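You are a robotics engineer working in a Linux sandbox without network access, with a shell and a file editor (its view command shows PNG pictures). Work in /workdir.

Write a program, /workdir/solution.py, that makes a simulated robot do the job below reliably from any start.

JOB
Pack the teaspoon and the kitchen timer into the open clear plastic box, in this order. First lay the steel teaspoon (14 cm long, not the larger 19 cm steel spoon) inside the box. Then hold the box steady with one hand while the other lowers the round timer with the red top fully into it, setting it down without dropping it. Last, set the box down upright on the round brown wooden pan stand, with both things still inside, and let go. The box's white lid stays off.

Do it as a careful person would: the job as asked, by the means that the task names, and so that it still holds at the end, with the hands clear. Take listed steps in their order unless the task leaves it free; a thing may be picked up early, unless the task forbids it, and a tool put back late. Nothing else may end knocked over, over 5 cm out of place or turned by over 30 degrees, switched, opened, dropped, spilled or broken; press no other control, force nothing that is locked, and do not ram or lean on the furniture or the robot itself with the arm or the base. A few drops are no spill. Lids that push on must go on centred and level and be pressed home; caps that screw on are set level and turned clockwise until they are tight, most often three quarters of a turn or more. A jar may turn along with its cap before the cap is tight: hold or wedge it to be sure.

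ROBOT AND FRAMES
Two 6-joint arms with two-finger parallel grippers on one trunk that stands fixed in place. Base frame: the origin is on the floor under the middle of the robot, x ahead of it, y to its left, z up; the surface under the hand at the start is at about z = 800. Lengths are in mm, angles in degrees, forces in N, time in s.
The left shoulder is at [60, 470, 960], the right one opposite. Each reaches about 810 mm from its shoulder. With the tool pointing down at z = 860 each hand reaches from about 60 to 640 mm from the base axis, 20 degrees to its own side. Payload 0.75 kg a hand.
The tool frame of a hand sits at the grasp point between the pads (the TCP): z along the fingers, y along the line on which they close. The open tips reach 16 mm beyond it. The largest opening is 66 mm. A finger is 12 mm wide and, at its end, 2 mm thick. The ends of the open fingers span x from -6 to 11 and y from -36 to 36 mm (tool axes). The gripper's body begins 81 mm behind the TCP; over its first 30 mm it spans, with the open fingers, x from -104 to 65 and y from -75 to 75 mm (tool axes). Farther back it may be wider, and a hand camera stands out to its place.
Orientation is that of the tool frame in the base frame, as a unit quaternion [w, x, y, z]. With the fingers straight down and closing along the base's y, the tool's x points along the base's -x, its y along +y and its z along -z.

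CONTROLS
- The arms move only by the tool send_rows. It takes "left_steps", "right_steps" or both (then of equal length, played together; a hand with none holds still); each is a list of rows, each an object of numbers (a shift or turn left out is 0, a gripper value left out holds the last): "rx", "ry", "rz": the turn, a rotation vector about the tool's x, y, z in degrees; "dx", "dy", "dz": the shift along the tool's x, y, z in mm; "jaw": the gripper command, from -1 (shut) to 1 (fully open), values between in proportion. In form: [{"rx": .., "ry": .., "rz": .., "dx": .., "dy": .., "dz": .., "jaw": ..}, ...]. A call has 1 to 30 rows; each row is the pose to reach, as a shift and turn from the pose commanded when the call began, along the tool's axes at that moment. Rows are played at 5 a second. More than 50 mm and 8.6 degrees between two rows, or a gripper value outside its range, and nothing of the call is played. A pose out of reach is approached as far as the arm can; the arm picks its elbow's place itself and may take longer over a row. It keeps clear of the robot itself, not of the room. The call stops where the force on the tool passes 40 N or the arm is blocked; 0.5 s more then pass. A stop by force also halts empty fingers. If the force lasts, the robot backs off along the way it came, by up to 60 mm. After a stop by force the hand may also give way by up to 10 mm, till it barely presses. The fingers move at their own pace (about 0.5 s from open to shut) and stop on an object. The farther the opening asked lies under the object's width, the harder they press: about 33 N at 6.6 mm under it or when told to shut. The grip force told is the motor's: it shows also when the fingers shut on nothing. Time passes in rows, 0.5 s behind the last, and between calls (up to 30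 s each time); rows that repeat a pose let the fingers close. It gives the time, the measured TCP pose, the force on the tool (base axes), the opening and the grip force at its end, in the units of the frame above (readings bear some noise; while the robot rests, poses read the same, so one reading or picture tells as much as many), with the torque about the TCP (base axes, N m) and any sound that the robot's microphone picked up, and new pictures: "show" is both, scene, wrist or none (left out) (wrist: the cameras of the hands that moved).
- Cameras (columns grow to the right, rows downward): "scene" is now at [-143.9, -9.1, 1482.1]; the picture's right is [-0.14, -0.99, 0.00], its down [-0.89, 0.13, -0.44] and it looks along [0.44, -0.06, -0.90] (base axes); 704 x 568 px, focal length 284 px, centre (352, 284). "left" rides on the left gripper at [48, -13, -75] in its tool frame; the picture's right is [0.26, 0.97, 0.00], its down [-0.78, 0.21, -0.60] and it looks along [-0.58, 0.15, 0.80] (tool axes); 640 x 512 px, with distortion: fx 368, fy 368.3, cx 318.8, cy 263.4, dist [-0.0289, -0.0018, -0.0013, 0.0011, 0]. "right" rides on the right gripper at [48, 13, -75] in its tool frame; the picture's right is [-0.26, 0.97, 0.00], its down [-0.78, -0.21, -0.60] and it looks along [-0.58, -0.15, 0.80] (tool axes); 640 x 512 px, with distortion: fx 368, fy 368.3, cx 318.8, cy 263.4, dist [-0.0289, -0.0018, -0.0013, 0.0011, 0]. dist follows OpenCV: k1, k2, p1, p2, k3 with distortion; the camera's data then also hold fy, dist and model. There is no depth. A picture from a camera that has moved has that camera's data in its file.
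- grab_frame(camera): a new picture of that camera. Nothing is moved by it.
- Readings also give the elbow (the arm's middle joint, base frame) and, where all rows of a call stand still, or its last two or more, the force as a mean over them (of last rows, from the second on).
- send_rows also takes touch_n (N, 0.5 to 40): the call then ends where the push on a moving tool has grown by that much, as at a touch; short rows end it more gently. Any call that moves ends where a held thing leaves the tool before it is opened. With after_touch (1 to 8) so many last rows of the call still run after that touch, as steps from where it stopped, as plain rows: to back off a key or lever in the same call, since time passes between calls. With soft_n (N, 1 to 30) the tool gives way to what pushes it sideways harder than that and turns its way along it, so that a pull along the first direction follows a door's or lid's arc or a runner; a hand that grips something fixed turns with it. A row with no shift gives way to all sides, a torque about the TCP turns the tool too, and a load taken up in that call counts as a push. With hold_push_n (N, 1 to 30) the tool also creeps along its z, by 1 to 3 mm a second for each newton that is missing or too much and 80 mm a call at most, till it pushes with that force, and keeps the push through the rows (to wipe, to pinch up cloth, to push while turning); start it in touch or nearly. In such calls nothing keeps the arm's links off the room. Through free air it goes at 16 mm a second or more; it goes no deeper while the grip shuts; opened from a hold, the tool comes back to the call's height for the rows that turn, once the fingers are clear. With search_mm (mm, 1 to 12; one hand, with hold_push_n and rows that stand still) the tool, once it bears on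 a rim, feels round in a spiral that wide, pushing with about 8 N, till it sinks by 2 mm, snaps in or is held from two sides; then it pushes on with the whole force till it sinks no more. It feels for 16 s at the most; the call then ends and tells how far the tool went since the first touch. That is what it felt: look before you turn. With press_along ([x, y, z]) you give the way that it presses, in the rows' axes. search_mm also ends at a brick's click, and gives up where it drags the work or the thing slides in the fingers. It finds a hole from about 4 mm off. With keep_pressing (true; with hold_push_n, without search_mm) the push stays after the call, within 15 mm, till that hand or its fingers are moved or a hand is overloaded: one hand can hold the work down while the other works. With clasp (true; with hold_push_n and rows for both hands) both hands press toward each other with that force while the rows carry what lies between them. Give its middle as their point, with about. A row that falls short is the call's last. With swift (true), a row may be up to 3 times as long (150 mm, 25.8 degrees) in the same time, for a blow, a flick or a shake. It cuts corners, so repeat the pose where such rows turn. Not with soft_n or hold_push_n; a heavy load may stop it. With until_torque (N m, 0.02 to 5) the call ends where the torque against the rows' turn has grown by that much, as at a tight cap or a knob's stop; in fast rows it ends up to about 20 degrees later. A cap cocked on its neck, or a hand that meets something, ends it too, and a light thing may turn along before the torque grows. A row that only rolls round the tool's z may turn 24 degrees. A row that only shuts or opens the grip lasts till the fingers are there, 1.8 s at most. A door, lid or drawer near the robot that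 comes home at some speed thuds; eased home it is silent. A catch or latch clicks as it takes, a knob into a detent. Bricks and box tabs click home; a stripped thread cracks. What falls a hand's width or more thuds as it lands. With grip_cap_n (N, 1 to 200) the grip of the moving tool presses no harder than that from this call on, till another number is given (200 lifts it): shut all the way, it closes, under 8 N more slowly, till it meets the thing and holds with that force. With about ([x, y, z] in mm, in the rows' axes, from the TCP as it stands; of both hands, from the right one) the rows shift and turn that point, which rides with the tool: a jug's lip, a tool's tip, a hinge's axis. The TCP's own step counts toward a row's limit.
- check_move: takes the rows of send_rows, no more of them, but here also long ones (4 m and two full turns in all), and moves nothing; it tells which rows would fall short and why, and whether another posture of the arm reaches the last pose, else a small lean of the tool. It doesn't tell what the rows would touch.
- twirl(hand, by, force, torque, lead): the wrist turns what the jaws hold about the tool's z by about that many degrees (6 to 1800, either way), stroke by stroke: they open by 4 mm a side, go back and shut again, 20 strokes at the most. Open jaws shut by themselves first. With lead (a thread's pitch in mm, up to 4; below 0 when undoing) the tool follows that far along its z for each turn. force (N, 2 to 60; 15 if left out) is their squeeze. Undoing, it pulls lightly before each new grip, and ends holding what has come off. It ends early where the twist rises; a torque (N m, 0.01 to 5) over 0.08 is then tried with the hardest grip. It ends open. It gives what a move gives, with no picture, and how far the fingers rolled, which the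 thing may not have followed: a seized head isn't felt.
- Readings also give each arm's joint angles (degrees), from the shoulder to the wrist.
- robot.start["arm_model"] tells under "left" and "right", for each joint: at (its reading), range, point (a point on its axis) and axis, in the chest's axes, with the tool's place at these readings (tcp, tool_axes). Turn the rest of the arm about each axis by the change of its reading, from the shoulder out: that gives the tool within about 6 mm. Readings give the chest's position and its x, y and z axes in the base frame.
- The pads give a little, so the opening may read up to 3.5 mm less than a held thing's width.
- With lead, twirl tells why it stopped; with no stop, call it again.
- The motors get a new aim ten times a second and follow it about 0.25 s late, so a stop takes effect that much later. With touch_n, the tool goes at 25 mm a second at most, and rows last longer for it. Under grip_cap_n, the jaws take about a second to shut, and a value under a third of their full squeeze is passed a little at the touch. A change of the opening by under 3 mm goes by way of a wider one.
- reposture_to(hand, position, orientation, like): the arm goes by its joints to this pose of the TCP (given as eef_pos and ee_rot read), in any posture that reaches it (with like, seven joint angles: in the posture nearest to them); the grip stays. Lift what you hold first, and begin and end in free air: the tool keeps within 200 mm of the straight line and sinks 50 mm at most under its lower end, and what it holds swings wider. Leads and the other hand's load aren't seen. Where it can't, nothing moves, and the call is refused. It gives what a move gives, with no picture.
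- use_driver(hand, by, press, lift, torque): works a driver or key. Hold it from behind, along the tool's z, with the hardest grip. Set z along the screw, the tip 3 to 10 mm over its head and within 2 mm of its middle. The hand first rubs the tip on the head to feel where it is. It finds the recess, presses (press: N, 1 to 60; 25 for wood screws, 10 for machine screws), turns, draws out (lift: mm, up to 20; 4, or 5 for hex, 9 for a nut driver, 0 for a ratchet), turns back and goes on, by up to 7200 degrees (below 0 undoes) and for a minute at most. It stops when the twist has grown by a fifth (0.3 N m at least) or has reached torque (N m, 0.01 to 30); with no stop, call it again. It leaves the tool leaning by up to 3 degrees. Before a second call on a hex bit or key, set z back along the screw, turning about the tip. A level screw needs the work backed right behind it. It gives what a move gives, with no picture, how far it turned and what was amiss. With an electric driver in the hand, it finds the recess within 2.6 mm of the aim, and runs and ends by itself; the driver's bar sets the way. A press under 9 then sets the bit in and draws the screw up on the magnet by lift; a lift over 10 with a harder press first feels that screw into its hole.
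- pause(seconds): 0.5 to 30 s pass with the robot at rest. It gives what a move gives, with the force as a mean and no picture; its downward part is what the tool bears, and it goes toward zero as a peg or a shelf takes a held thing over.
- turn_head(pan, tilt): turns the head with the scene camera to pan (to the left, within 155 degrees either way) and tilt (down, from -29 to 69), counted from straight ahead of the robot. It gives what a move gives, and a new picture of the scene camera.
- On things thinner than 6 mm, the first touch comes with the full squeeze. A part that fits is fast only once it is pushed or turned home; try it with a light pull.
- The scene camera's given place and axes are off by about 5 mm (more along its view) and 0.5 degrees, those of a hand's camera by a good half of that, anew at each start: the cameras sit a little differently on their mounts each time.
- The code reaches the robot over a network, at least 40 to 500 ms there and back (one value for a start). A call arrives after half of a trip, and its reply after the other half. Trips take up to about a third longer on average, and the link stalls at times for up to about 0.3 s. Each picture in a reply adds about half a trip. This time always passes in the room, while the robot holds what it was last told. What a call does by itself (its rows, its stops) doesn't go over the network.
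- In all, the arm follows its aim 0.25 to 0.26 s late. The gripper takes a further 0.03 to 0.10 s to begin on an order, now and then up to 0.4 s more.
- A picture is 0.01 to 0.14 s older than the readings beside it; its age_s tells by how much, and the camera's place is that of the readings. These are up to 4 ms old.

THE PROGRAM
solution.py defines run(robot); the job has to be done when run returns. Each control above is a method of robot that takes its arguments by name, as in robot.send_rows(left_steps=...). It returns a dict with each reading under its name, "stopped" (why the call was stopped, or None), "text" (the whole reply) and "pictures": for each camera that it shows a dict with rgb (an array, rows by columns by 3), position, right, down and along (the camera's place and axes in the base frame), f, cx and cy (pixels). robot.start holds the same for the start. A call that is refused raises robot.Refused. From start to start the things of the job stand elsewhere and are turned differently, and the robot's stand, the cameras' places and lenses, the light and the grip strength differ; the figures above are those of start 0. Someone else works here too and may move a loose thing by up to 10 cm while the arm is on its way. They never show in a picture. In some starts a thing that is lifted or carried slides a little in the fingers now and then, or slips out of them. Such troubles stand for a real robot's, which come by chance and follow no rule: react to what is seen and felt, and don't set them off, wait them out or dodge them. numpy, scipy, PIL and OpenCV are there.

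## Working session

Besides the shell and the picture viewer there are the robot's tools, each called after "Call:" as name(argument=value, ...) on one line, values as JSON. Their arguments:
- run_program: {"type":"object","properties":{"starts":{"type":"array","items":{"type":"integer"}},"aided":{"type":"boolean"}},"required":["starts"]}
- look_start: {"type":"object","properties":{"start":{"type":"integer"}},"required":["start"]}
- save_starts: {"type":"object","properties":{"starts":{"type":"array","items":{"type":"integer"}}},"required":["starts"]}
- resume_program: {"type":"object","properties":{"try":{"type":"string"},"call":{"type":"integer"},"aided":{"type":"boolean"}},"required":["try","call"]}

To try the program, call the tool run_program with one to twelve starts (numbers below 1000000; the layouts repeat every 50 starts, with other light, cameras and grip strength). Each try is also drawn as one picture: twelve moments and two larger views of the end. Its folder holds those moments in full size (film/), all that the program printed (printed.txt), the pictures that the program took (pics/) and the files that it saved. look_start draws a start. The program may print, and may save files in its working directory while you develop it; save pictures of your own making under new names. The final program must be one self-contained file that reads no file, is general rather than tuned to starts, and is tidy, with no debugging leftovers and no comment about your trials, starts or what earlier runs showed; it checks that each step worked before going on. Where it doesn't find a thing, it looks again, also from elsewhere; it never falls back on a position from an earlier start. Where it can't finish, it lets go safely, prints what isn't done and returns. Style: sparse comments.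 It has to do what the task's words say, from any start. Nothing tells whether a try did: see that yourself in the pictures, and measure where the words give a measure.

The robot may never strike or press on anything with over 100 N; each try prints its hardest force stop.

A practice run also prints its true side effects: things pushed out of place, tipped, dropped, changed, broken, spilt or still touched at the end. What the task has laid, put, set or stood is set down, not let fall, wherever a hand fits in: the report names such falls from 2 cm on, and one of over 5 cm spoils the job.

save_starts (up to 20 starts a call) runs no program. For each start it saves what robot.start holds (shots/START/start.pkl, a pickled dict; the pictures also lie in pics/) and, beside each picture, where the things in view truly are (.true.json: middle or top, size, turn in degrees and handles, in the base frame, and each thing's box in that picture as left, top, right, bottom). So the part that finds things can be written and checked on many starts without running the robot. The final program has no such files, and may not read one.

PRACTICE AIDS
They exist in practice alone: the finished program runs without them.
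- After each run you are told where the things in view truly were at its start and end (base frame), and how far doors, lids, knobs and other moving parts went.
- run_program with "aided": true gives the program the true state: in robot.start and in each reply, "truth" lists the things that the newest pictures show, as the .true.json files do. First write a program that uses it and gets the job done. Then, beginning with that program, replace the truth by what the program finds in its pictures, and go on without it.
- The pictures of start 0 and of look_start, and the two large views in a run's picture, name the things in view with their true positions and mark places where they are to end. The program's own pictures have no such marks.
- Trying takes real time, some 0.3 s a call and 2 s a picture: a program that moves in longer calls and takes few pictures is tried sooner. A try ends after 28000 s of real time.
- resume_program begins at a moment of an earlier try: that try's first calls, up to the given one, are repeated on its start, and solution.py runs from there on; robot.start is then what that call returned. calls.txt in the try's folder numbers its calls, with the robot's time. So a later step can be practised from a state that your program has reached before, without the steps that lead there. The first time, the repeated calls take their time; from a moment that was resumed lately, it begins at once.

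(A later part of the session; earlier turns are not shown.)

Call:
run_program(starts=[7013,7016,7018,7020,7023,7027,7029,7031,7033,7036,7038,7039])

```text
start 7013: the program ran to its end; ended at 218 s after 132 calls; force stops 0; side effects: none; picture: runs/026_start7013/film.png
truly, at the start (base frame, mm): teaspoon middle [378.0, 106.0, 807.0], turned -177.0 degrees; food box middle [358.0, -4.0, 830.0], turned 5.0 degrees; kitchen timer middle [261.0, -222.0, 817.0], turned 59.0 degrees; wooden pan stand middle [279.0, 280.0, 807.0], turned -7.0 degrees; dial middle [261.0, -222.0, 848.0], turned to 0.0 degrees (shut 0.0, open 355.0); banana slice middle [546.0, -32.0, 818.0], turned -41.0 degrees; banana slice middle [546.0, -31.0, 809.0], turned -35.0 degrees; banana slice middle [542.0, 13.0, 818.0], turned -84.0 degrees; banana slice middle [543.0, 11.0, 809.0], turned -76.0 degrees; spoilt banana slice middle [584.0, -60.0, 809.0], turned 96.0 degrees; banana slice middle [577.0, -7.0, 816.0], turned -34.0 degrees; banana slice middle [552.0, 47.0, 818.0], turned 30.0 degrees; banana slice middle [573.0, -5.0, 808.0], turned -27.0 degrees; mango cube middle [604.0, -37.0, 825.0], turned -153.0 degrees; banana slice middle [552.0, 47.0, 809.0], turned 21.0 degrees; mango cube middle [604.0, -39.0, 812.0], turned -151.0 degrees
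truly, at the end (base frame, mm): teaspoon middle [282.0, 281.0, 824.0], turned 74.0 degrees; food box middle [283.0, 280.0, 843.0], turned 84.0 degrees; kitchen timer middle [284.0, 258.0, 841.0], turned 59.0 degrees; wooden pan stand middle [279.0, 280.0, 806.0], turned -7.0 degrees; dial middle [287.0, 252.0, 871.0], turned to -0.0 degrees (shut 0.0, open 355.0); lid middle [350.0, 499.0, 813.0], turned -90.0 degrees; green grape middle [532.0, 243.0, 812.0], turned -24.0 degrees; orange segment middle [554.0, 262.0, 811.0], turned 95.0 degrees; black grape middle [537.0, 220.0, 812.0], turned -111.0 degrees; left burner knob middle [529.0, -547.0, 856.0], turned to 0.0 degrees (shut 0.0, open 140.0); green grape middle [590.0, 309.0, 812.0], turned -23.0 degrees; green grape middle [549.0, 198.0, 812.0], turned 82.0 degrees; apple wedge middle [584.0, 276.0, 813.0], turned -82.0 degrees; orange segment middle [565.0, 213.0, 812.0], turned 141.0 degrees; green grape middle [589.0, 228.0, 812.0], turned -51.0 degrees; round cake mould middle [595.0, -235.0, 829.0], turned -90.0 degrees
truly, parts that move: dial turns from 0 (shut) to 355 (open) degrees: 0 at the start, 0 to 0.1 on the way, -0 at the end; left burner knob turns from 0 (shut) to 140 (open) degrees: 0 at the start, 0 to 0 on the way, 0 at the end; top drawer slides from 0 (shut) to 665 (open) mm: 0 at the start, 0 to 0 on the way, 0 at the end
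Setback: the teaspoon is not where it was.
The box stands on the pan stand with the teaspoon and the timer in it.

start 7016: the program ran to its end; ended at 197 s after 122 calls; force stops 0; side effects: none; picture: runs/026_start7016/film.png
truly, at the start (base frame, mm): teaspoon middle [371.0, 107.0, 807.0], turned -30.0 degrees; food box middle [383.0, -30.0, 830.0], turned 3.0 degrees; kitchen timer middle [423.0, -146.0, 817.0], turned -8.0 degrees; wooden pan stand middle [370.0, 288.0, 807.0], turned -87.0 degrees; dial middle [423.0, -146.0, 848.0], turned to 0.0 degrees (shut 0.0, open 355.0); black grape middle [537.0, 220.0, 812.0], turned -111.0 degrees; green grape middle [532.0, 243.0, 812.0], turned -24.0 degrees; green grape middle [549.0, 198.0, 812.0], turned 82.0 degrees; banana slice middle [546.0, -32.0, 818.0], turned -41.0 degrees; black grape middle [566.0, 182.0, 812.0], turned 69.0 degrees; banana slice middle [542.0, 13.0, 818.0], turned -84.0 degrees; banana slice middle [546.0, -31.0, 809.0], turned -35.0 degrees; orange segment middle [565.0, 213.0, 812.0], turned 141.0 degrees; orange segment middle [554.0, 262.0, 811.0], turned 95.0 degrees; banana slice middle [543.0, 11.0, 809.0], turned -76.0 degrees; banana slice middle [552.0, 47.0, 818.0], turned 30.0 degrees
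truly, at the end (base frame, mm): teaspoon middle [365.0, 289.0, 824.0], turned 76.0 degrees; food box middle [365.0, 288.0, 843.0], turned 85.0 degrees; kitchen timer middle [366.0, 264.0, 841.0], turned -9.0 degrees; wooden pan stand middle [370.0, 288.0, 806.0], turned -87.0 degrees; dial middle [370.0, 257.0, 870.0], turned to -0.0 degrees (shut 0.0, open 355.0); lid middle [350.0, 499.0, 813.0], turned -90.0 degrees; green grape middle [532.0, 243.0, 812.0], turned -24.0 degrees; left burner knob middle [529.0, -547.0, 856.0], turned to 0.0 degrees (shut 0.0, open 140.0); orange segment middle [554.0, 262.0, 811.0], turned 95.0 degrees; black grape middle [537.0, 220.0, 812.0], turned -111.0 degrees; green grape middle [590.0, 309.0, 812.0], turned -23.0 degrees; green grape middle [549.0, 198.0, 812.0], turned 82.0 degrees; apple wedge middle [584.0, 276.0, 813.0], turned -82.0 degrees; orange segment middle [565.0, 213.0, 812.0], turned 141.0 degrees; round cake mould middle [595.0, -235.0, 829.0], turned -90.0 degrees; green grape middle [589.0, 228.0, 812.0], turned -51.0 degrees
truly, parts that move: dial turns from 0 (shut) to 355 (open) degrees: 0 at the start, 0 to 0.4 on the way, -0 at the end; kitchen scale tare button slides from 0 (shut) to 2 (open) mm: -0 at the start, -0 to -0 on the way, -0 at the end; left burner knob turns from 0 (shut) to 140 (open) degrees: 0 at the start, 0 to 0 on the way, 0 at the end; top drawer slides from 0 (shut) to 665 (open) mm: 0 at the start, 0 to 0 on the way, 0 at the end
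The box stands on the pan stand with the teaspoon and the timer in it.

start 7018: the program ran to its end; ended at 202 s after 117 calls; force stops 0; side effects: none; picture: runs/026_start7018/film.png
truly, at the start (base frame, mm): teaspoon middle [483.0, 95.0, 807.0], turned 129.0 degrees; food box middle [389.0, -126.0, 830.0], turned -9.0 degrees; kitchen timer middle [500.0, -323.0, 817.0], turned -24.0 degrees; wooden pan stand middle [442.0, 304.0, 807.0], turned -73.0 degrees; dial middle [500.0, -323.0, 848.0], turned to 0.0 degrees (shut 0.0, open 355.0); banana slice middle [592.0, 13.0, 818.0], turned -84.0 degrees; banana slice middle [602.0, 47.0, 818.0], turned 30.0 degrees; banana slice middle [593.0, 11.0, 809.0], turned -76.0 degrees; banana slice middle [596.0, -32.0, 818.0], turned -41.0 degrees; banana slice middle [602.0, 47.0, 809.0], turned 21.0 degrees; banana slice middle [596.0, -31.0, 809.0], turned -35.0 degrees; black grape middle [587.0, 220.0, 812.0], turned -111.0 degrees; green grape middle [599.0, 198.0, 812.0], turned 82.0 degrees; banana slice middle [627.0, -7.0, 816.0], turned -34.0 degrees; banana slice middle [623.0, -5.0, 808.0], turned -27.0 degrees; green grape middle [582.0, 243.0, 812.0], turned -24.0 degrees
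truly, at the end (base frame, mm): teaspoon middle [446.0, 305.0, 824.0], turned 77.0 degrees; food box middle [444.0, 304.0, 843.0], turned -94.0 degrees; kitchen timer middle [445.0, 278.0, 841.0], turned -25.0 degrees; wooden pan stand middle [442.0, 304.0, 806.0], turned -73.0 degrees; dial middle [448.0, 272.0, 871.0], turned to 0.0 degrees (shut 0.0, open 355.0); lid middle [400.0, 499.0, 813.0], turned -90.0 degrees; left burner knob middle [579.0, -547.0, 856.0], turned to 0.0 degrees (shut 0.0, open 140.0); black grape middle [587.0, 220.0, 812.0], turned -111.0 degrees; orange segment middle [604.0, 262.0, 811.0], turned 95.0 degrees; apple wedge middle [634.0, 276.0, 813.0], turned -82.0 degrees; orange segment middle [615.0, 213.0, 812.0], turned 141.0 degrees; round cake mould middle [645.0, -235.0, 829.0], turned -90.0 degrees; steel plate of wedges and grapes middle [655.0, 240.0, 809.0], turned -90.0 degrees; apple wedge middle [679.0, 273.0, 812.0], turned -74.0 degrees; orange segment middle [656.0, 186.0, 811.0], turned 41.0 degrees; kitchen scale middle [670.0, 520.0, 809.0], turned -90.0 degrees
truly, parts that move: dial turns from 0 (shut) to 355 (open) degrees: 0 at the start, 0 to 0.1 on the way, 0 at the end; left burner knob turns from 0 (shut) to 140 (open) degrees: 0 at the start, 0 to 0 on the way, 0 at the end; top drawer slides from 0 (shut) to 665 (open) mm: 0 at the start, 0 to 0 on the way, 0 at the end
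The box stands on the pan stand with the teaspoon and the timer in it.

start 7020: the program ran to its end; ended at 186 s after 122 calls; force stops 0; side effects: none; picture: runs/026_start7020/film.png
truly, at the start (base frame, mm): teaspoon middle [266.0, 42.0, 807.0], turned -95.0 degrees; food box middle [390.0, 40.0, 830.0], turned 49.0 degrees; kitchen timer middle [373.0, -158.0, 817.0], turned 121.0 degrees; wooden pan stand middle [413.0, 233.0, 807.0], turned -4.0 degrees; dial middle [373.0, -158.0, 848.0], turned to 0.0 degrees (shut 0.0, open 355.0); banana slice middle [546.0, 18.0, 818.0], turned -41.0 degrees; banana slice middle [546.0, 19.0, 809.0], turned -35.0 degrees; banana slice middle [542.0, 63.0, 818.0], turned -84.0 degrees; banana slice middle [543.0, 61.0, 809.0], turned -76.0 degrees; banana slice middle [552.0, 97.0, 818.0], turned 30.0 degrees; banana slice middle [577.0, 43.0, 816.0], turned -34.0 degrees; spoilt banana slice middle [584.0, -10.0, 809.0], turned 96.0 degrees; black grape middle [537.0, 270.0, 812.0], turned -111.0 degrees; banana slice middle [573.0, 45.0, 808.0], turned -27.0 degrees; banana slice middle [552.0, 96.0, 809.0], turned 21.0 degrees; green grape middle [532.0, 293.0, 812.0], turned -24.0 degrees
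truly, at the end (base frame, mm): teaspoon middle [410.0, 235.0, 824.0], turned 74.0 degrees; food box middle [413.0, 233.0, 843.0], turned 85.0 degrees; kitchen timer middle [413.0, 211.0, 841.0], turned 111.0 degrees; wooden pan stand middle [413.0, 233.0, 806.0], turned -4.0 degrees; dial middle [417.0, 204.0, 870.0], turned to 0.5 degrees (shut 0.0, open 355.0); lid middle [350.0, 549.0, 813.0], turned -90.0 degrees; green grape middle [532.0, 293.0, 812.0], turned -24.0 degrees; left burner knob middle [529.0, -497.0, 856.0], turned to 0.0 degrees (shut 0.0, open 140.0); black grape middle [537.0, 270.0, 812.0], turned -111.0 degrees; orange segment middle [554.0, 311.0, 811.0], turned 95.0 degrees; green grape middle [549.0, 248.0, 812.0], turned 82.0 degrees; orange segment middle [565.0, 263.0, 812.0], turned 141.0 degrees; kitchen scale tare button middle [534.0, 515.0, 819.0], slid to -0.0 (shut 0.0, open 2.0); apple wedge middle [585.0, 325.0, 813.0], turned -82.0 degrees; green grape middle [590.0, 359.0, 812.0], turned -23.0 degrees; black grape middle [566.0, 232.0, 812.0], turned 69.0 degrees
truly, parts that move: dial turns from 0 (shut) to 355 (open) degrees: 0 at the start, 0 to 0.6 on the way, 0.5 at the end; kitchen scale tare button slides from 0 (shut) to 2 (open) mm: -0 at the start, -0 to -0 on the way, -0 at the end; left burner knob turns from 0 (shut) to 140 (open) degrees: 0 at the start, 0 to 0 on the way, 0 at the end
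The box stands on the pan stand with the teaspoon and the timer in it.

start 7023: the program ran to its end; ended at 443 s after 276 calls; force stops 0; side effects: none; picture: runs/026_start7023/film.png
truly, at the start (base frame, mm): teaspoon middle [375.0, -7.0, 807.0], turned -10.0 degrees; food box middle [442.0, -126.0, 830.0], turned 25.0 degrees; kitchen timer middle [400.0, -318.0, 817.0], turned 55.0 degrees; wooden pan stand middle [380.0, 261.0, 807.0], turned -180.0 degrees; dial middle [400.0, -318.0, 848.0], turned to 0.0 degrees (shut 0.0, open 355.0); black grape middle [587.0, 170.0, 812.0], turned -111.0 degrees; green grape middle [582.0, 193.0, 812.0], turned -24.0 degrees; green grape middle [599.0, 148.0, 812.0], turned 82.0 degrees; black grape middle [616.0, 132.0, 812.0], turned 69.0 degrees; banana slice middle [602.0, -3.0, 818.0], turned 30.0 degrees; orange segment middle [615.0, 163.0, 812.0], turned 141.0 degrees; orange segment middle [604.0, 212.0, 811.0], turned 95.0 degrees; banana slice middle [592.0, -37.0, 818.0], turned -84.0 degrees; green grape middle [639.0, 178.0, 812.0], turned -51.0 degrees; banana slice middle [596.0, -82.0, 818.0], turned -41.0 degrees; apple wedge middle [634.0, 226.0, 813.0], turned -82.0 degrees
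truly, at the end (base frame, mm): teaspoon middle [335.0, -18.0, 811.0], turned 75.0 degrees; food box middle [338.0, -20.0, 830.0], turned 84.0 degrees; kitchen timer middle [344.0, -260.0, 817.0], turned 57.0 degrees; wooden pan stand middle [380.0, 261.0, 807.0], turned -180.0 degrees; dial middle [344.0, -260.0, 848.0], turned to 0.0 degrees (shut 0.0, open 355.0); lid middle [400.0, 449.0, 813.0], turned -90.0 degrees; kitchen scale tare button middle [584.0, 415.0, 819.0], slid to -0.0 (shut 0.0, open 2.0); orange segment middle [604.0, 212.0, 811.0], turned 95.0 degrees; round cake mould middle [645.0, -285.0, 829.0], turned -90.0 degrees; green grape middle [640.0, 259.0, 812.0], turned -23.0 degrees; apple wedge middle [634.0, 226.0, 813.0], turned -82.0 degrees; orange segment middle [615.0, 163.0, 812.0], turned 141.0 degrees; kitchen scale middle [670.0, 470.0, 809.0], turned -90.0 degrees; black grape middle [673.0, 258.0, 812.0], turned -6.0 degrees; steel plate of wedges and grapes middle [655.0, 190.0, 809.0], turned -90.0 degrees; banana slice middle [596.0, -82.0, 818.0], turned -41.0 degrees
truly, parts that move: dial turns from 0 (shut) to 355 (open) degrees: 0 at the start, 0 to 0 on the way, 0 at the end; left burner knob turns from 0 (shut) to 140 (open) degrees: 0 at the start, 0 to 0 on the way, 0 at the end; kitchen scale tare button slides from 0 (shut) to 2 (open) mm: -0 at the start, -0 to -0 on the way, -0 at the end
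Setback: the box is not where it was.
Setback: the box is not to be seen.
Setback: the box is not where it was.
Setback: the box is not to be seen.
Setback: the box is not to be seen.
Setback: the box is not to be seen.
Setback: the box is not to be seen.
Setback: the box is not where it was.
Setback: the box is not to be seen.
Not done: the timer is not in the box, the box is not properly on the pan stand.

start 7027: the program ran to its end; ended at 759 s after 478 calls; force stops 0; side effects: none; picture: runs/026_start7027/film.png
truly, at the start (base frame, mm): teaspoon middle [356.0, 77.0, 807.0], turned -152.0 degrees; food box middle [391.0, -87.0, 830.0], turned -48.0 degrees; kitchen timer middle [412.0, -290.0, 817.0], turned -144.0 degrees; wooden pan stand middle [336.0, 220.0, 807.0], turned 179.0 degrees; dial middle [412.0, -290.0, 848.0], turned to 0.0 degrees (shut 0.0, open 355.0); banana slice middle [592.0, 13.0, 818.0], turned -84.0 degrees; banana slice middle [602.0, 47.0, 818.0], turned 30.0 degrees; black grape middle [587.0, 220.0, 812.0], turned -111.0 degrees; banana slice middle [593.0, 11.0, 809.0], turned -76.0 degrees; banana slice middle [602.0, 47.0, 809.0], turned 21.0 degrees; green grape middle [582.0, 243.0, 812.0], turned -24.0 degrees; green grape middle [599.0, 198.0, 812.0], turned 82.0 degrees
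truly, at the end (base frame, mm): teaspoon middle [362.0, 102.0, 807.0], turned -143.0 degrees; food box middle [391.0, -87.0, 830.0], turned -48.0 degrees; kitchen timer middle [412.0, -290.0, 817.0], turned -144.0 degrees; wooden pan stand middle [336.0, 220.0, 807.0], turned 179.0 degrees; dial middle [412.0, -290.0, 848.0], turned to 0.0 degrees (shut 0.0, open 355.0); lid middle [400.0, 499.0, 813.0], turned -90.0 degrees; green grape middle [582.0, 243.0, 812.0], turned -24.0 degrees; black grape middle [587.0, 220.0, 812.0], turned -111.0 degrees; orange segment middle [604.0, 262.0, 811.0], turned 95.0 degrees; left burner knob middle [579.0, -547.0, 856.0], turned to 0.0 degrees (shut 0.0, open 140.0); green grape middle [599.0, 198.0, 812.0], turned 82.0 degrees; green grape middle [640.0, 309.0, 812.0], turned -23.0 degrees; apple wedge middle [634.0, 276.0, 813.0], turned -82.0 degrees; orange segment middle [615.0, 213.0, 812.0], turned 141.0 degrees; black grape middle [616.0, 182.0, 812.0], turned 69.0 degrees; green grape middle [639.0, 228.0, 812.0], turned -51.0 degrees
truly, parts that move: dial turns from 0 (shut) to 355 (open) degrees: 0 at the start, 0 to 0 on the way, 0 at the end; kitchen scale tare button slides from 0 (shut) to 2 (open) mm: -0 at the start, -0 to -0 on the way, -0 at the end; left burner knob turns from 0 (shut) to 140 (open) degrees: 0 at the start, 0 to 0 on the way, 0 at the end
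Not done: the teaspoon is not in the box, the timer is not in the box, the box is not properly on the pan stand.

start 7029: the program ran to its end; ended at 202 s after 123 calls; force stops 0; side effects: none; picture: runs/026_start7029/film.png
truly, at the start (base frame, mm): teaspoon middle [325.0, 28.0, 807.0], turned -11.0 degrees; food box middle [323.0, -91.0, 830.0], turned 155.0 degrees; kitchen timer middle [332.0, -316.0, 817.0], turned 46.0 degrees; wooden pan stand middle [339.0, 188.0, 807.0], turned 178.0 degrees; dial middle [332.0, -316.0, 848.0], turned to 0.0 degrees (shut 0.0, open 355.0); banana slice middle [552.0, -3.0, 818.0], turned 30.0 degrees; banana slice middle [542.0, -37.0, 818.0], turned -84.0 degrees; black grape middle [537.0, 170.0, 812.0], turned -111.0 degrees; banana slice middle [552.0, -4.0, 809.0], turned 21.0 degrees; green grape middle [549.0, 148.0, 812.0], turned 82.0 degrees; banana slice middle [543.0, -39.0, 809.0], turned -76.0 degrees; green grape middle [532.0, 193.0, 812.0], turned -24.0 degrees; round cake mould middle [595.0, -285.0, 829.0], turned -90.0 degrees; black grape middle [566.0, 132.0, 812.0], turned 69.0 degrees; banana slice middle [546.0, -82.0, 818.0], turned -41.0 degrees; orange segment middle [565.0, 163.0, 812.0], turned 141.0 degrees
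truly, at the end (base frame, mm): teaspoon middle [333.0, 188.0, 824.0], turned 73.0 degrees; food box middle [337.0, 186.0, 843.0], turned 84.0 degrees; kitchen timer middle [337.0, 164.0, 841.0], turned 35.0 degrees; wooden pan stand middle [339.0, 188.0, 806.0], turned 178.0 degrees; lid middle [350.0, 449.0, 813.0], turned -90.0 degrees; dial middle [340.0, 157.0, 870.0], turned to -0.0 degrees (shut 0.0, open 355.0); green grape middle [532.0, 193.0, 812.0], turned -24.0 degrees; orange segment middle [554.0, 211.0, 811.0], turned 95.0 degrees; black grape middle [537.0, 170.0, 812.0], turned -111.0 degrees; round cake mould middle [595.0, -285.0, 829.0], turned -90.0 degrees; apple wedge middle [585.0, 225.0, 813.0], turned -82.0 degrees; green grape middle [549.0, 148.0, 812.0], turned 82.0 degrees; orange segment middle [565.0, 163.0, 812.0], turned 141.0 degrees; kitchen scale middle [620.0, 470.0, 809.0], turned -90.0 degrees; black grape middle [566.0, 132.0, 812.0], turned 69.0 degrees; steel plate of wedges and grapes middle [605.0, 190.0, 809.0], turned -90.0 degrees
truly, parts that move: dial turns from 0 (shut) to 355 (open) degrees: 0 at the start, 0 to 0.4 on the way, -0 at the end; left burner knob turns from 0 (shut) to 140 (open) degrees: 0 at the start, 0 to 0 on the way, 0 at the end; top drawer slides from 0 (shut) to 665 (open) mm: 0 at the start, 0 to 0 on the way, 0 at the end
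The box stands on the pan stand with the teaspoon and the timer in it.

start 7031: the program ran to its end; ended at 198 s after 124 calls; force stops 0; side effects: none; picture: runs/026_start7031/film.png
truly, at the start (base frame, mm): teaspoon middle [409.0, 171.0, 807.0], turned -136.0 degrees; food box middle [408.0, -11.0, 830.0], turned -25.0 degrees; kitchen timer middle [369.0, -169.0, 817.0], turned 6.0 degrees; wooden pan stand middle [390.0, 324.0, 807.0], turned -180.0 degrees; dial middle [369.0, -169.0, 848.0], turned to 0.0 degrees (shut 0.0, open 355.0); black grape middle [587.0, 270.0, 812.0], turned -111.0 degrees; green grape middle [582.0, 293.0, 812.0], turned -24.0 degrees; green grape middle [599.0, 248.0, 812.0], turned 82.0 degrees; black grape middle [616.0, 232.0, 812.0], turned 69.0 degrees; orange segment middle [615.0, 263.0, 812.0], turned 141.0 degrees; banana slice middle [602.0, 97.0, 818.0], turned 30.0 degrees; orange segment middle [604.0, 311.0, 811.0], turned 95.0 degrees; banana slice middle [592.0, 63.0, 818.0], turned -84.0 degrees; banana slice middle [602.0, 96.0, 809.0], turned 21.0 degrees; banana slice middle [593.0, 61.0, 809.0], turned -76.0 degrees; green grape middle [639.0, 278.0, 812.0], turned -51.0 degrees
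truly, at the end (base frame, mm): teaspoon middle [392.0, 328.0, 824.0], turned 75.0 degrees; food box middle [394.0, 327.0, 843.0], turned -95.0 degrees; kitchen timer middle [394.0, 301.0, 840.0], turned 5.0 degrees; wooden pan stand middle [390.0, 324.0, 806.0], turned -180.0 degrees; dial middle [398.0, 295.0, 870.0], turned to -0.0 degrees (shut 0.0, open 355.0); lid middle [400.0, 549.0, 813.0], turned -90.0 degrees; green grape middle [582.0, 293.0, 812.0], turned -24.0 degrees; left burner knob middle [579.0, -497.0, 856.0], turned to 0.0 degrees (shut 0.0, open 140.0); black grape middle [587.0, 270.0, 812.0], turned -111.0 degrees; orange segment middle [604.0, 311.0, 811.0], turned 95.0 degrees; green grape middle [599.0, 248.0, 812.0], turned 82.0 degrees; orange segment middle [615.0, 263.0, 812.0], turned 141.0 degrees; apple wedge middle [635.0, 325.0, 813.0], turned -82.0 degrees; black grape middle [616.0, 232.0, 812.0], turned 69.0 degrees; green grape middle [640.0, 359.0, 812.0], turned -23.0 degrees; green grape middle [639.0, 278.0, 812.0], turned -51.0 degrees
truly, parts that move: dial turns from 0 (shut) to 355 (open) degrees: 0 at the start, 0 to 0.1 on the way, -0 at the end; left burner knob turns from 0 (shut) to 140 (open) degrees: 0 at the start, 0 to 0 on the way, 0 at the end; top drawer slides from 0 (shut) to 665 (open) mm: 0 at the start, 0 to 0 on the way, 0 at the end
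The box stands on the pan stand with the teaspoon and the timer in it.

start 7033: the program ran to its end; ended at 153 s after 100 calls; force stops 0; side effects: none; picture: runs/026_start7033/film.png
truly, at the start (base frame, mm): teaspoon middle [256.0, 105.0, 807.0], turned -72.0 degrees; food box middle [368.0, 45.0, 830.0], turned -101.0 degrees; kitchen timer middle [310.0, -98.0, 817.0], turned 176.0 degrees; wooden pan stand middle [339.0, 347.0, 807.0], turned 91.0 degrees; dial middle [310.0, -98.0, 848.0], turned to 0.0 degrees (shut 0.0, open 355.0); black grape middle [537.0, 270.0, 812.0], turned -111.0 degrees; green grape middle [532.0, 293.0, 812.0], turned -24.0 degrees; green grape middle [549.0, 248.0, 812.0], turned 82.0 degrees; black grape middle [566.0, 232.0, 812.0], turned 69.0 degrees; orange segment middle [565.0, 263.0, 812.0], turned 141.0 degrees; orange segment middle [554.0, 312.0, 811.0], turned 95.0 degrees; banana slice middle [552.0, 97.0, 818.0], turned 30.0 degrees; banana slice middle [542.0, 63.0, 818.0], turned -84.0 degrees; banana slice middle [546.0, 18.0, 818.0], turned -41.0 degrees; green grape middle [589.0, 278.0, 812.0], turned -51.0 degrees; banana slice middle [543.0, 61.0, 809.0], turned -76.0 degrees
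truly, at the end (base frame, mm): teaspoon middle [331.0, 351.0, 824.0], turned 67.0 degrees; food box middle [332.0, 349.0, 843.0], turned -103.0 degrees; kitchen timer middle [331.0, 327.0, 841.0], turned 167.0 degrees; wooden pan stand middle [339.0, 347.0, 806.0], turned 91.0 degrees; dial middle [333.0, 321.0, 871.0], turned to -0.0 degrees (shut 0.0, open 355.0); lid middle [350.0, 549.0, 813.0], turned -90.0 degrees; green grape middle [532.0, 293.0, 812.0], turned -24.0 degrees; left burner knob middle [529.0, -497.0, 856.0], turned to 0.0 degrees (shut 0.0, open 140.0); black grape middle [537.0, 270.0, 812.0], turned -111.0 degrees; orange segment middle [554.0, 312.0, 811.0], turned 95.0 degrees; green grape middle [549.0, 248.0, 812.0], turned 82.0 degrees; orange segment middle [565.0, 263.0, 812.0], turned 141.0 degrees; apple wedge middle [584.0, 326.0, 813.0], turned -82.0 degrees; green grape middle [590.0, 359.0, 812.0], turned -23.0 degrees; black grape middle [566.0, 232.0, 812.0], turned 69.0 degrees; green grape middle [589.0, 278.0, 812.0], turned -51.0 degrees
truly, parts that move: dial turns from 0 (shut) to 355 (open) degrees: 0 at the start, 0 to 0.1 on the way, -0 at the end; left burner knob turns from 0 (shut) to 140 (open) degrees: 0 at the start, 0 to 0 on the way, 0 at the end
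The box stands on the pan stand with the teaspoon and the timer in it.

start 7036: the program ran to its end; ended at 223 s after 121 calls; force stops 0; side effects: none; picture: runs/026_start7036/film.png
truly, at the start (base frame, mm): teaspoon middle [358.0, 60.0, 807.0], turned -1.0 degrees; food box middle [325.0, -80.0, 830.0], turned -19.0 degrees; kitchen timer middle [397.0, -225.0, 817.0], turned -157.0 degrees; wooden pan stand middle [386.0, 239.0, 807.0], turned 85.0 degrees; dial middle [397.0, -225.0, 848.0], turned to 0.0 degrees (shut 0.0, open 355.0); banana slice middle [542.0, 13.0, 818.0], turned -84.0 degrees; banana slice middle [552.0, 47.0, 818.0], turned 30.0 degrees; banana slice middle [546.0, -32.0, 818.0], turned -41.0 degrees; banana slice middle [543.0, 11.0, 809.0], turned -76.0 degrees; banana slice middle [552.0, 47.0, 809.0], turned 21.0 degrees; banana slice middle [546.0, -31.0, 809.0], turned -35.0 degrees; black grape middle [537.0, 220.0, 812.0], turned -111.0 degrees; green grape middle [549.0, 198.0, 812.0], turned 82.0 degrees; green grape middle [532.0, 243.0, 812.0], turned -24.0 degrees; black grape middle [566.0, 182.0, 812.0], turned 69.0 degrees; banana slice middle [577.0, -7.0, 816.0], turned -34.0 degrees
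truly, at the end (base frame, mm): teaspoon middle [377.0, 235.0, 824.0], turned 75.0 degrees; food box middle [380.0, 233.0, 843.0], turned -94.0 degrees; kitchen timer middle [381.0, 209.0, 840.0], turned -159.0 degrees; wooden pan stand middle [386.0, 239.0, 806.0], turned 85.0 degrees; dial middle [385.0, 203.0, 870.0], turned to 0.0 degrees (shut 0.0, open 355.0); lid middle [350.0, 499.0, 813.0], turned -90.0 degrees; orange segment middle [554.0, 262.0, 811.0], turned 95.0 degrees; left burner knob middle [529.0, -547.0, 856.0], turned to 0.0 degrees (shut 0.0, open 140.0); apple wedge middle [584.0, 276.0, 813.0], turned -82.0 degrees; orange segment middle [565.0, 213.0, 812.0], turned 141.0 degrees; round cake mould middle [595.0, -235.0, 829.0], turned -90.0 degrees; steel plate of wedges and grapes middle [605.0, 240.0, 809.0], turned -90.0 degrees; apple wedge middle [629.0, 273.0, 812.0], turned -74.0 degrees; orange segment middle [606.0, 186.0, 811.0], turned 41.0 degrees; apple wedge middle [630.0, 215.0, 814.0], turned 163.0 degrees; kitchen scale middle [620.0, 520.0, 809.0], turned -90.0 degrees
truly, parts that move: dial turns from 0 (shut) to 355 (open) degrees: 0 at the start, 0 to 0.1 on the way, 0 at the end; left burner knob turns from 0 (shut) to 140 (open) degrees: 0 at the start, 0 to 0 on the way, 0 at the end; top drawer slides from 0 (shut) to 665 (open) mm: 0 at the start, 0 to 0 on the way, 0 at the end
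The box stands on the pan stand with the teaspoon and the timer in it.

start 7038: the program ran to its end; ended at 210 s after 121 calls; force stops 0; side effects: none; picture: runs/026_start7038/film.png
truly, at the start (base frame, mm): teaspoon middle [295.0, 50.0, 807.0], turned -32.0 degrees; food box middle [330.0, -75.0, 830.0], turned -173.0 degrees; kitchen timer middle [341.0, -211.0, 817.0], turned 101.0 degrees; wooden pan stand middle [333.0, 226.0, 807.0], turned 30.0 degrees; dial middle [341.0, -211.0, 848.0], turned to 0.0 degrees (shut 0.0, open 355.0); banana slice middle [552.0, 47.0, 818.0], turned 30.0 degrees; banana slice middle [542.0, 13.0, 818.0], turned -84.0 degrees; black grape middle [537.0, 220.0, 812.0], turned -111.0 degrees; green grape middle [549.0, 198.0, 812.0], turned 82.0 degrees; banana slice middle [552.0, 47.0, 809.0], turned 21.0 degrees; green grape middle [532.0, 243.0, 812.0], turned -24.0 degrees; banana slice middle [546.0, -32.0, 818.0], turned -41.0 degrees; black grape middle [566.0, 182.0, 812.0], turned 69.0 degrees; banana slice middle [546.0, -31.0, 809.0], turned -35.0 degrees; orange segment middle [565.0, 213.0, 812.0], turned 141.0 degrees; orange segment middle [554.0, 262.0, 811.0], turned 95.0 degrees
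truly, at the end (base frame, mm): teaspoon middle [330.0, 230.0, 824.0], turned 77.0 degrees; food box middle [333.0, 229.0, 843.0], turned -96.0 degrees; kitchen timer middle [334.0, 207.0, 841.0], turned 92.0 degrees; wooden pan stand middle [333.0, 226.0, 806.0], turned 30.0 degrees; dial middle [337.0, 201.0, 871.0], turned to -0.0 degrees (shut 0.0, open 355.0); lid middle [350.0, 499.0, 813.0], turned -90.0 degrees; green grape middle [532.0, 243.0, 812.0], turned -24.0 degrees; orange segment middle [554.0, 262.0, 811.0], turned 95.0 degrees; black grape middle [537.0, 220.0, 812.0], turned -111.0 degrees; left burner knob middle [529.0, -547.0, 856.0], turned to 0.0 degrees (shut 0.0, open 140.0); green grape middle [549.0, 198.0, 812.0], turned 82.0 degrees; apple wedge middle [584.0, 276.0, 813.0], turned -82.0 degrees; orange segment middle [565.0, 213.0, 812.0], turned 141.0 degrees; green grape middle [589.0, 228.0, 812.0], turned -51.0 degrees; black grape middle [566.0, 182.0, 812.0], turned 69.0 degrees; round cake mould middle [595.0, -235.0, 829.0], turned -90.0 degrees
truly, parts that move: dial turns from 0 (shut) to 355 (open) degrees: 0 at the start, 0 to 0.2 on the way, -0 at the end; left burner knob turns from 0 (shut) to 140 (open) degrees: 0 at the start, 0 to 0 on the way, 0 at the end; top drawer slides from 0 (shut) to 665 (open) mm: 0 at the start, 0 to 0 on the way, 0 at the end
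The box stands on the pan stand with the teaspoon and the timer in it.

start 7039: the program ran to its end; ended at 220 s after 119 calls; force stops 0; side effects: none; picture: runs/026_start7039/film.png
truly, at the start (base frame, mm): teaspoon middle [321.0, 145.0, 807.0], turned 69.0 degrees; food box middle [316.0, -62.0, 830.0], turned -10.0 degrees; kitchen timer middle [412.0, -178.0, 817.0], turned 102.0 degrees; wooden pan stand middle [322.0, 318.0, 807.0], turned 89.0 degrees; dial middle [412.0, -178.0, 848.0], turned to 0.0 degrees (shut 0.0, open 355.0); black grape middle [537.0, 270.0, 812.0], turned -111.0 degrees; green grape middle [549.0, 248.0, 812.0], turned 82.0 degrees; green grape middle [532.0, 293.0, 812.0], turned -24.0 degrees; black grape middle [566.0, 232.0, 812.0], turned 69.0 degrees; banana slice middle [552.0, 97.0, 818.0], turned 30.0 degrees; orange segment middle [565.0, 263.0, 812.0], turned 141.0 degrees; banana slice middle [552.0, 96.0, 809.0], turned 21.0 degrees; banana slice middle [542.0, 63.0, 818.0], turned -84.0 degrees; orange segment middle [554.0, 311.0, 811.0], turned 95.0 degrees; banana slice middle [546.0, 18.0, 818.0], turned -41.0 degrees; banana slice middle [546.0, 19.0, 809.0], turned -35.0 degrees
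truly, at the end (base frame, mm): teaspoon middle [321.0, 318.0, 824.0], turned 74.0 degrees; food box middle [320.0, 317.0, 843.0], turned -96.0 degrees; kitchen timer middle [322.0, 291.0, 841.0], turned 99.0 degrees; wooden pan stand middle [322.0, 318.0, 806.0], turned 89.0 degrees; dial middle [324.0, 285.0, 870.0], turned to 0.0 degrees (shut 0.0, open 355.0); lid middle [350.0, 549.0, 813.0], turned -90.0 degrees; left burner knob middle [529.0, -497.0, 856.0], turned to 0.0 degrees (shut 0.0, open 140.0); orange segment middle [554.0, 311.0, 811.0], turned 95.0 degrees; orange segment middle [565.0, 263.0, 812.0], turned 141.0 degrees; apple wedge middle [585.0, 325.0, 813.0], turned -82.0 degrees; steel plate of wedges and grapes middle [605.0, 290.0, 809.0], turned -90.0 degrees; orange segment middle [606.0, 236.0, 811.0], turned 41.0 degrees; round cake mould middle [595.0, -185.0, 829.0], turned -90.0 degrees; apple wedge middle [629.0, 322.0, 812.0], turned -74.0 degrees; apple wedge middle [630.0, 265.0, 814.0], turned 163.0 degrees; steel saucepan middle [647.0, -494.0, 970.0], turned 175.0 degrees
truly, parts that move: dial turns from 0 (shut) to 355 (open) degrees: 0 at the start, 0 to 0.2 on the way, 0 at the end; left burner knob turns from 0 (shut) to 140 (open) degrees: 0 at the start, 0 to 0 on the way, 0 at the end; top drawer slides from 0 (shut) to 665 (open) mm: 0 at the start, 0 to 0 on the way, 0 at the end
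The box stands on the pan stand with the teaspoon and the timer in it.
```

View /workdir/runs/026_start7023/film.png

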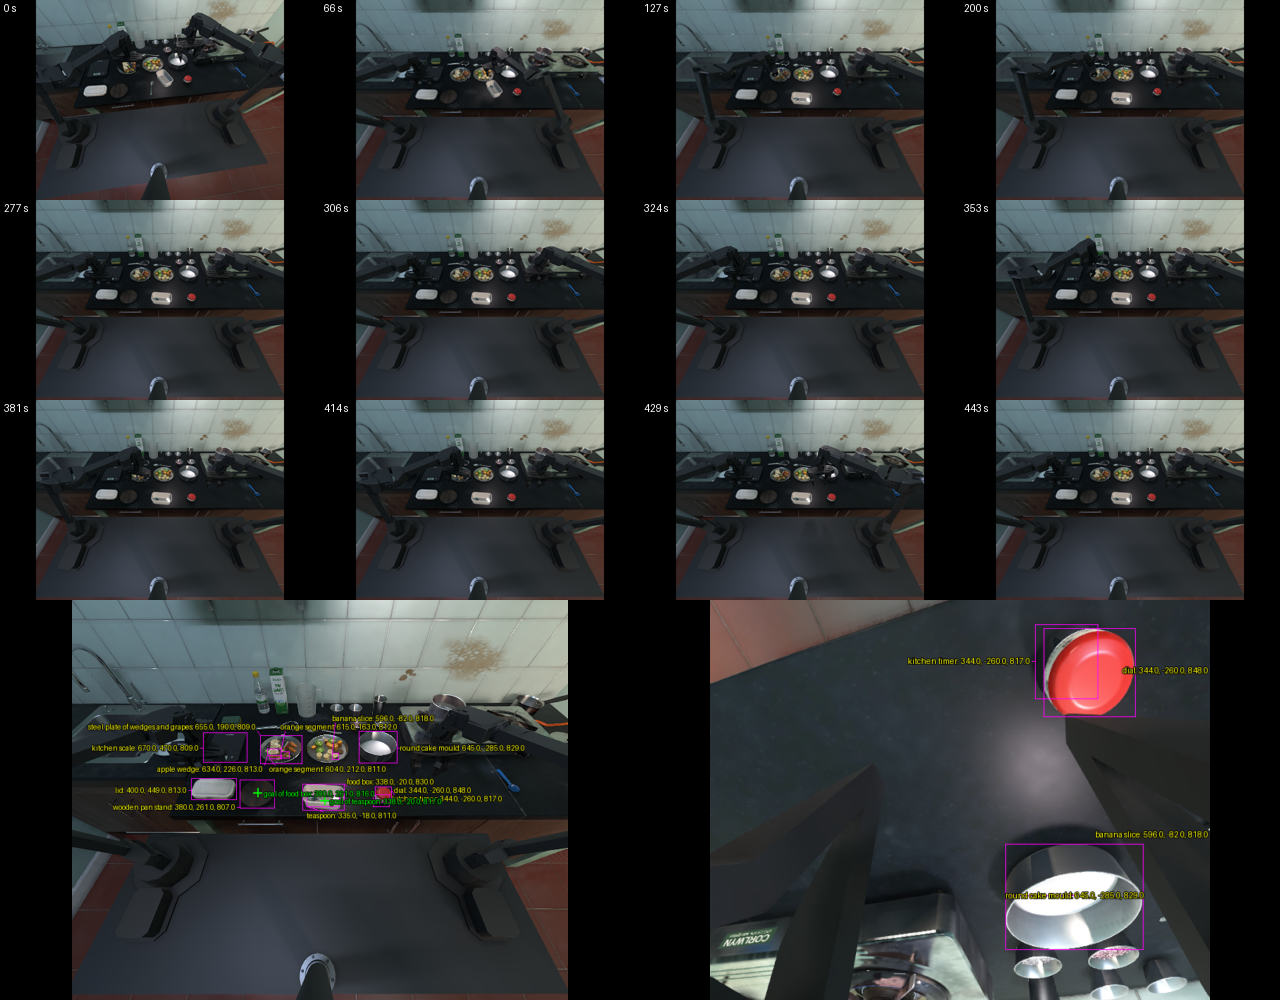

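View /workdir/runs/026_start7027/film.png

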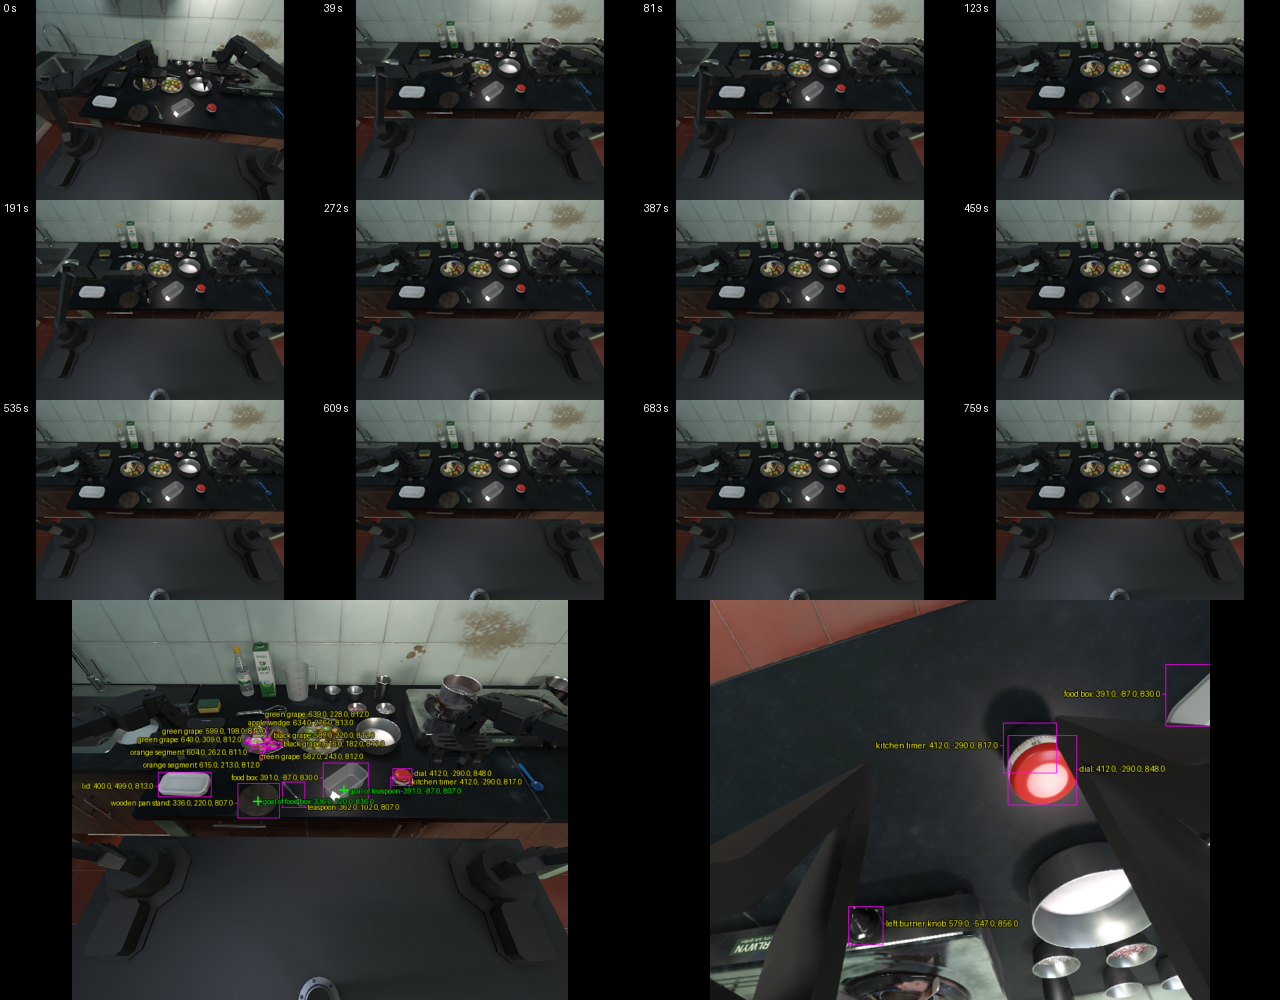

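```bash
cd /workdir; ls runs/026_start7023 runs/026_start7023/pics | grep -v json | tr '\n' ' ' | cut -c1-2500; echo; ls runs/026_start7027/pics | grep -v json| tr '\n' ' ' | cut -c1-800; echo; cat dev/rec.py | head -90; cat dev/mont.py
```

```text
runs/026_start7023: calls.txt film film.png pics printed.txt solution.py  runs/026_start7023/pics: 000_left.png 000_right.png 000_scene.png 002_left.png 006_right.png 009_scene.png 012_scene.png 016_right.png 020_right.png 033_right.png 036_right.png 039_right.png 056_right.png 062_scene.png 064_right.png 067_right.png 092_scene.png 094_left.png 095_scene.png 097_left.png 098_scene.png 102_left.png 107_scene.png 109_left.png 110_scene.png 112_left.png 113_scene.png 115_left.png 116_scene.png 119_right.png 120_scene.png 122_right.png 123_scene.png 125_right.png 126_scene.png 130_scene.png 132_left.png 133_scene.png 135_left.png 136_scene.png 139_left.png 144_scene.png 146_left.png 147_scene.png 149_left.png 150_scene.png 152_left.png 153_scene.png 156_right.png 157_scene.png 159_right.png 160_scene.png 162_right.png 163_scene.png 167_scene.png 169_left.png 170_scene.png 173_right.png 175_right.png 178_right.png 194_scene.png 196_left.png 197_scene.png 199_left.png 200_scene.png 202_left.png 203_scene.png 206_right.png 207_scene.png 209_right.png 210_scene.png 212_right.png 213_scene.png 217_scene.png 219_left.png 220_scene.png 222_left.png 223_scene.png 225_left.png 226_scene.png 229_right.png 230_scene.png 232_right.png 233_scene.png 235_right.png 236_scene.png 240_scene.png 242_left.png 243_scene.png 245_left.png 246_scene.png 248_left.png 249_scene.png 252_right.png 253_scene.png 255_right.png 256_scene.png 258_right.png 259_scene.png 263_scene.png 265_left.png 266_scene.png 268_left.png 269_scene.png 272_left.png 277_scene.png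 279_left.png 280_scene.png 282_left.png 283_scene.png 285_left.png 286_scene.png 289_right.png 290_scene.png 292_right.png 293_scene.png 295_right.png 296_scene.png 

000_left.png 000_right.png 000_scene.png 002_left.png 006_right.png 009_scene.png 012_scene.png 015_left.png 018_left.png 029_left.png 041_scene.png 044_left.png 047_left.png 058_left.png 070_scene.png 073_left.png 076_left.png 084_left.png 096_scene.png 099_left.png 102_left.png 113_left.png 124_scene.png 126_left.png 130_left.png 142_left.png 152_scene.png 154_left.png 157_left.png 166_left.png 177_scene.png 179_left.png 182_left.png 192_left.png 202_scene.png 204_left.png 207_left.png 218_left.png 228_scene.png 230_left.png 233_left.png 245_left.png 255_scene.png 257_left.png 260_left.png 271_left.png 280_scene.png 282_left.png 285_left.png 294_left.png 304_scene.png 306_left.png 309_left.png 317_left.png 327_scene.png 329_left.png 332_left.png 344_left.png 354_scene.png 356_left.png 35



import pickle as _pk, time as _tm, traceback as _tb
_LOG=[]; _FITS=[]; _TXT=open('log.txt','w'); _TRUTH={}
def dbg(*a):
    with np.printoptions(suppress=True,precision=1,linewidth=200): print(*a,file=_TXT,flush=True)
def _note(r):
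    for t in r.get('truth') or []: _TRUTH[t['name']]=t
def tpose(n): t=_TRUTH[n]; return standing(*t['centre'][:2],t['yaw'])
class _Rec:
    def __init__(s,r): s._r=r; s.start=r.start; s.Refused=r.Refused; _note(r.start)
    def __getattr__(s,n):
        def f(**k):
            r=getattr(s._r,n)(**k); _LOG.append((n,k,r)); _note(r)
            ex=[l for l in r['text'].split('\n') if l!='taken' and not l.startswith(('left_','right_','chest','head pan','time','left joints allow','right joints allow'))]
            if ex or r.get('stopped'): dbg('  #%d'%len(_LOG),n,r.get('stopped'),ex)
            return r
        return f
_run=run
def run(robot):
    try: _run(_Rec(robot))
    except Exception: dbg(_tb.format_exc()); raise
    finally: _pk.dump((robot.start,_LOG),open('log.pkl','wb')); _pk.dump(_FITS,open('fits.pkl','wb')); _TXT.flush()
_locate=locate; _NV=[0]
def snap(view,name,marks=()):
    im=(255*(view.rgb[...,::-1]/255)**.8).astype(np.uint8).copy()
    cv2.drawContours(im,cv2.findContours(view.clear,cv2.RETR_LIST,cv2.CHAIN_APPROX_SIMPLE)[0],-1,(140,60,0),1)
    for P,c in marks:
        for p in P: cv2.circle(im,tuple(p.clip(-99,9999).round().astype(int).tolist()),1,c,-1)
    _NV[0]+=1; cv2.imwrite('v%03d_%d_%s.jpg'%(_NV[0],len(_LOG),name.replace(' ','')),im)
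def _show(view,shape,guess,r):
    cam=nudged(view.pose,r.twists[6:])
    snap(view,shape.name,[(view.project(outline_at(shape,guess,view.pose,50)[0]),(0,200,255)),(view.project(outline_at(shape,r.pose,cam,120)[0],cam),(0,255,0))])
    dbg('  v%03d #%d %s m%.2f s%.2f f%.2f'%(_NV[0],len(_LOG),shape.name,r.match,r.seen,r.firm),'d',twist_to(guess,r.pose),*(['cam',r.twists[6:]] if abs(r.twists[6:]).max()>.01 else []))
    _FITS.append((_NV[0],len(_LOG),shape.name,view.pose.copy(),np.packbits(view.clear),guess,tuple(r)))
    return r
def locate(view,shape,guess,*a,**k): return _show(view,shape,guess,_locate(view,shape,guess,*a,**k))
_best=best_of
def best_of(fits):
    import sys; r=_best(fits); f=sys._getframe(1)
    if f.f_code.co_name=='spot': l=f.f_locals; _show(l['view'],l['shape'],l['self'].found[l['shape']],r)
    return r
def tru(tag=''):
    o='TRUTH #%d %s'%(len(_LOG),tag)
    for n in ('food box','teaspoon','kitchen timer'):
        t=_TRUTH.get(n)
        if t: o+=' | %s %s y%d t%d'%(n[-5:],[int(v) for v in t['centre']],t['yaw'],t['tilt'])
    dbg(o,_TRUTH.get('dial',{}).get('now',''))

def _wrap(cls,name,after=None,before=None):
    f=getattr(cls,name)
    def g(s,*a,**k):
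        if before: before(s,*a,**k)
        r=f(s,*a,**k)
        if after: after(s,*a,**k)
        return r
    setattr(cls,name,g)
_wrap(Arm,'move',lambda s,g,*a,**k: dbg('  #%d %s move to'%(len(_LOG),s.side[0]),apply(g,TIPS).round(),'err',s.tips-apply(g,TIPS),'P' if k.get('pressing') else ''))
_wrap(Arm,'trim',lambda s,g,*a,**k: dbg('  #%d trim err'%len(_LOG),(s.tips-apply(g,TIPS))[:2]))
_wrap(Arm,'set_opening',lambda s,*a: tru('%s jaw %s w %.1f'%(s.side[0],a[-1],s.width)),lambda s,*a: tru('   before'))
_wrap(Setback,'__init__',lambda s,*a: (dbg('SETBACK',*a),tru()))
for _n in [n for n in vars(Job) if n.startswith(('take_','lay_','shift_','lower_','deliver','survey','make_','put_','look_around','look_into','check_'))]:
    _wrap(Job,_n,None,lambda s,*a,_n=_n,**k: dbg('==',_n,'#%d'%len(_LOG),*[x.side for x in a if isinstance(x,Arm)]))
_wrap(Job,'survey',lambda s,*a,**k: (dbg('  places',*['%s %s %d'%(k.name,p[:3,3].round(),yaw_of(p)) for k,p in s.places.items()],'edge',s.edge),tru()))
_max=max
def _spin(view,box,_f=spoon_in):
    def mx(*a,**k):
        r=_max(*a,**k)
        if 'key' in k: dbg('  spoon_in merit %.2f'%k['key'](r))
        return r
    globals()['max']=mx
    try: return _f(view,box)
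    finally: del globals()['max']
spoon_in=_spin
import sys,cv2,numpy as np
def mont(files,out,cols=2,scale=1.0,crop=None):
    ims=[]
    for f in files:
        im=cv2.imread(f) if isinstance(f,str) else f
        if crop: im=im[crop[1]:crop[3],crop[0]:crop[2]]
        im=cv2.resize(im,None,fx=scale,fy=scale,interpolation=cv2.INTER_AREA if scale<1 else cv2.INTER_CUBIC)
        if isinstance(f,str): cv2.putText(im,f[-32:],(4,14),0,0.45,(0,255,255),1)
        ims.append(im)
    h=max(i.shape[0] for i in ims);w=max(i.shape[1] for i in ims)
    rows=(len(ims)+cols-1)//cols
    M=np.zeros((rows*h,cols*w,3),np.uint8)
    for k,i in enumerate(ims):
        M[k//cols*h:k//cols*h+i.shape[0],k%cols*w:k%cols*w+i.shape[1]]=i
    cv2.imwrite(out,M)
if __name__=='__main__':
    mont(sys.argv[4:],sys.argv[1],int(sys.argv[2]),float(sys.argv[3]))
```

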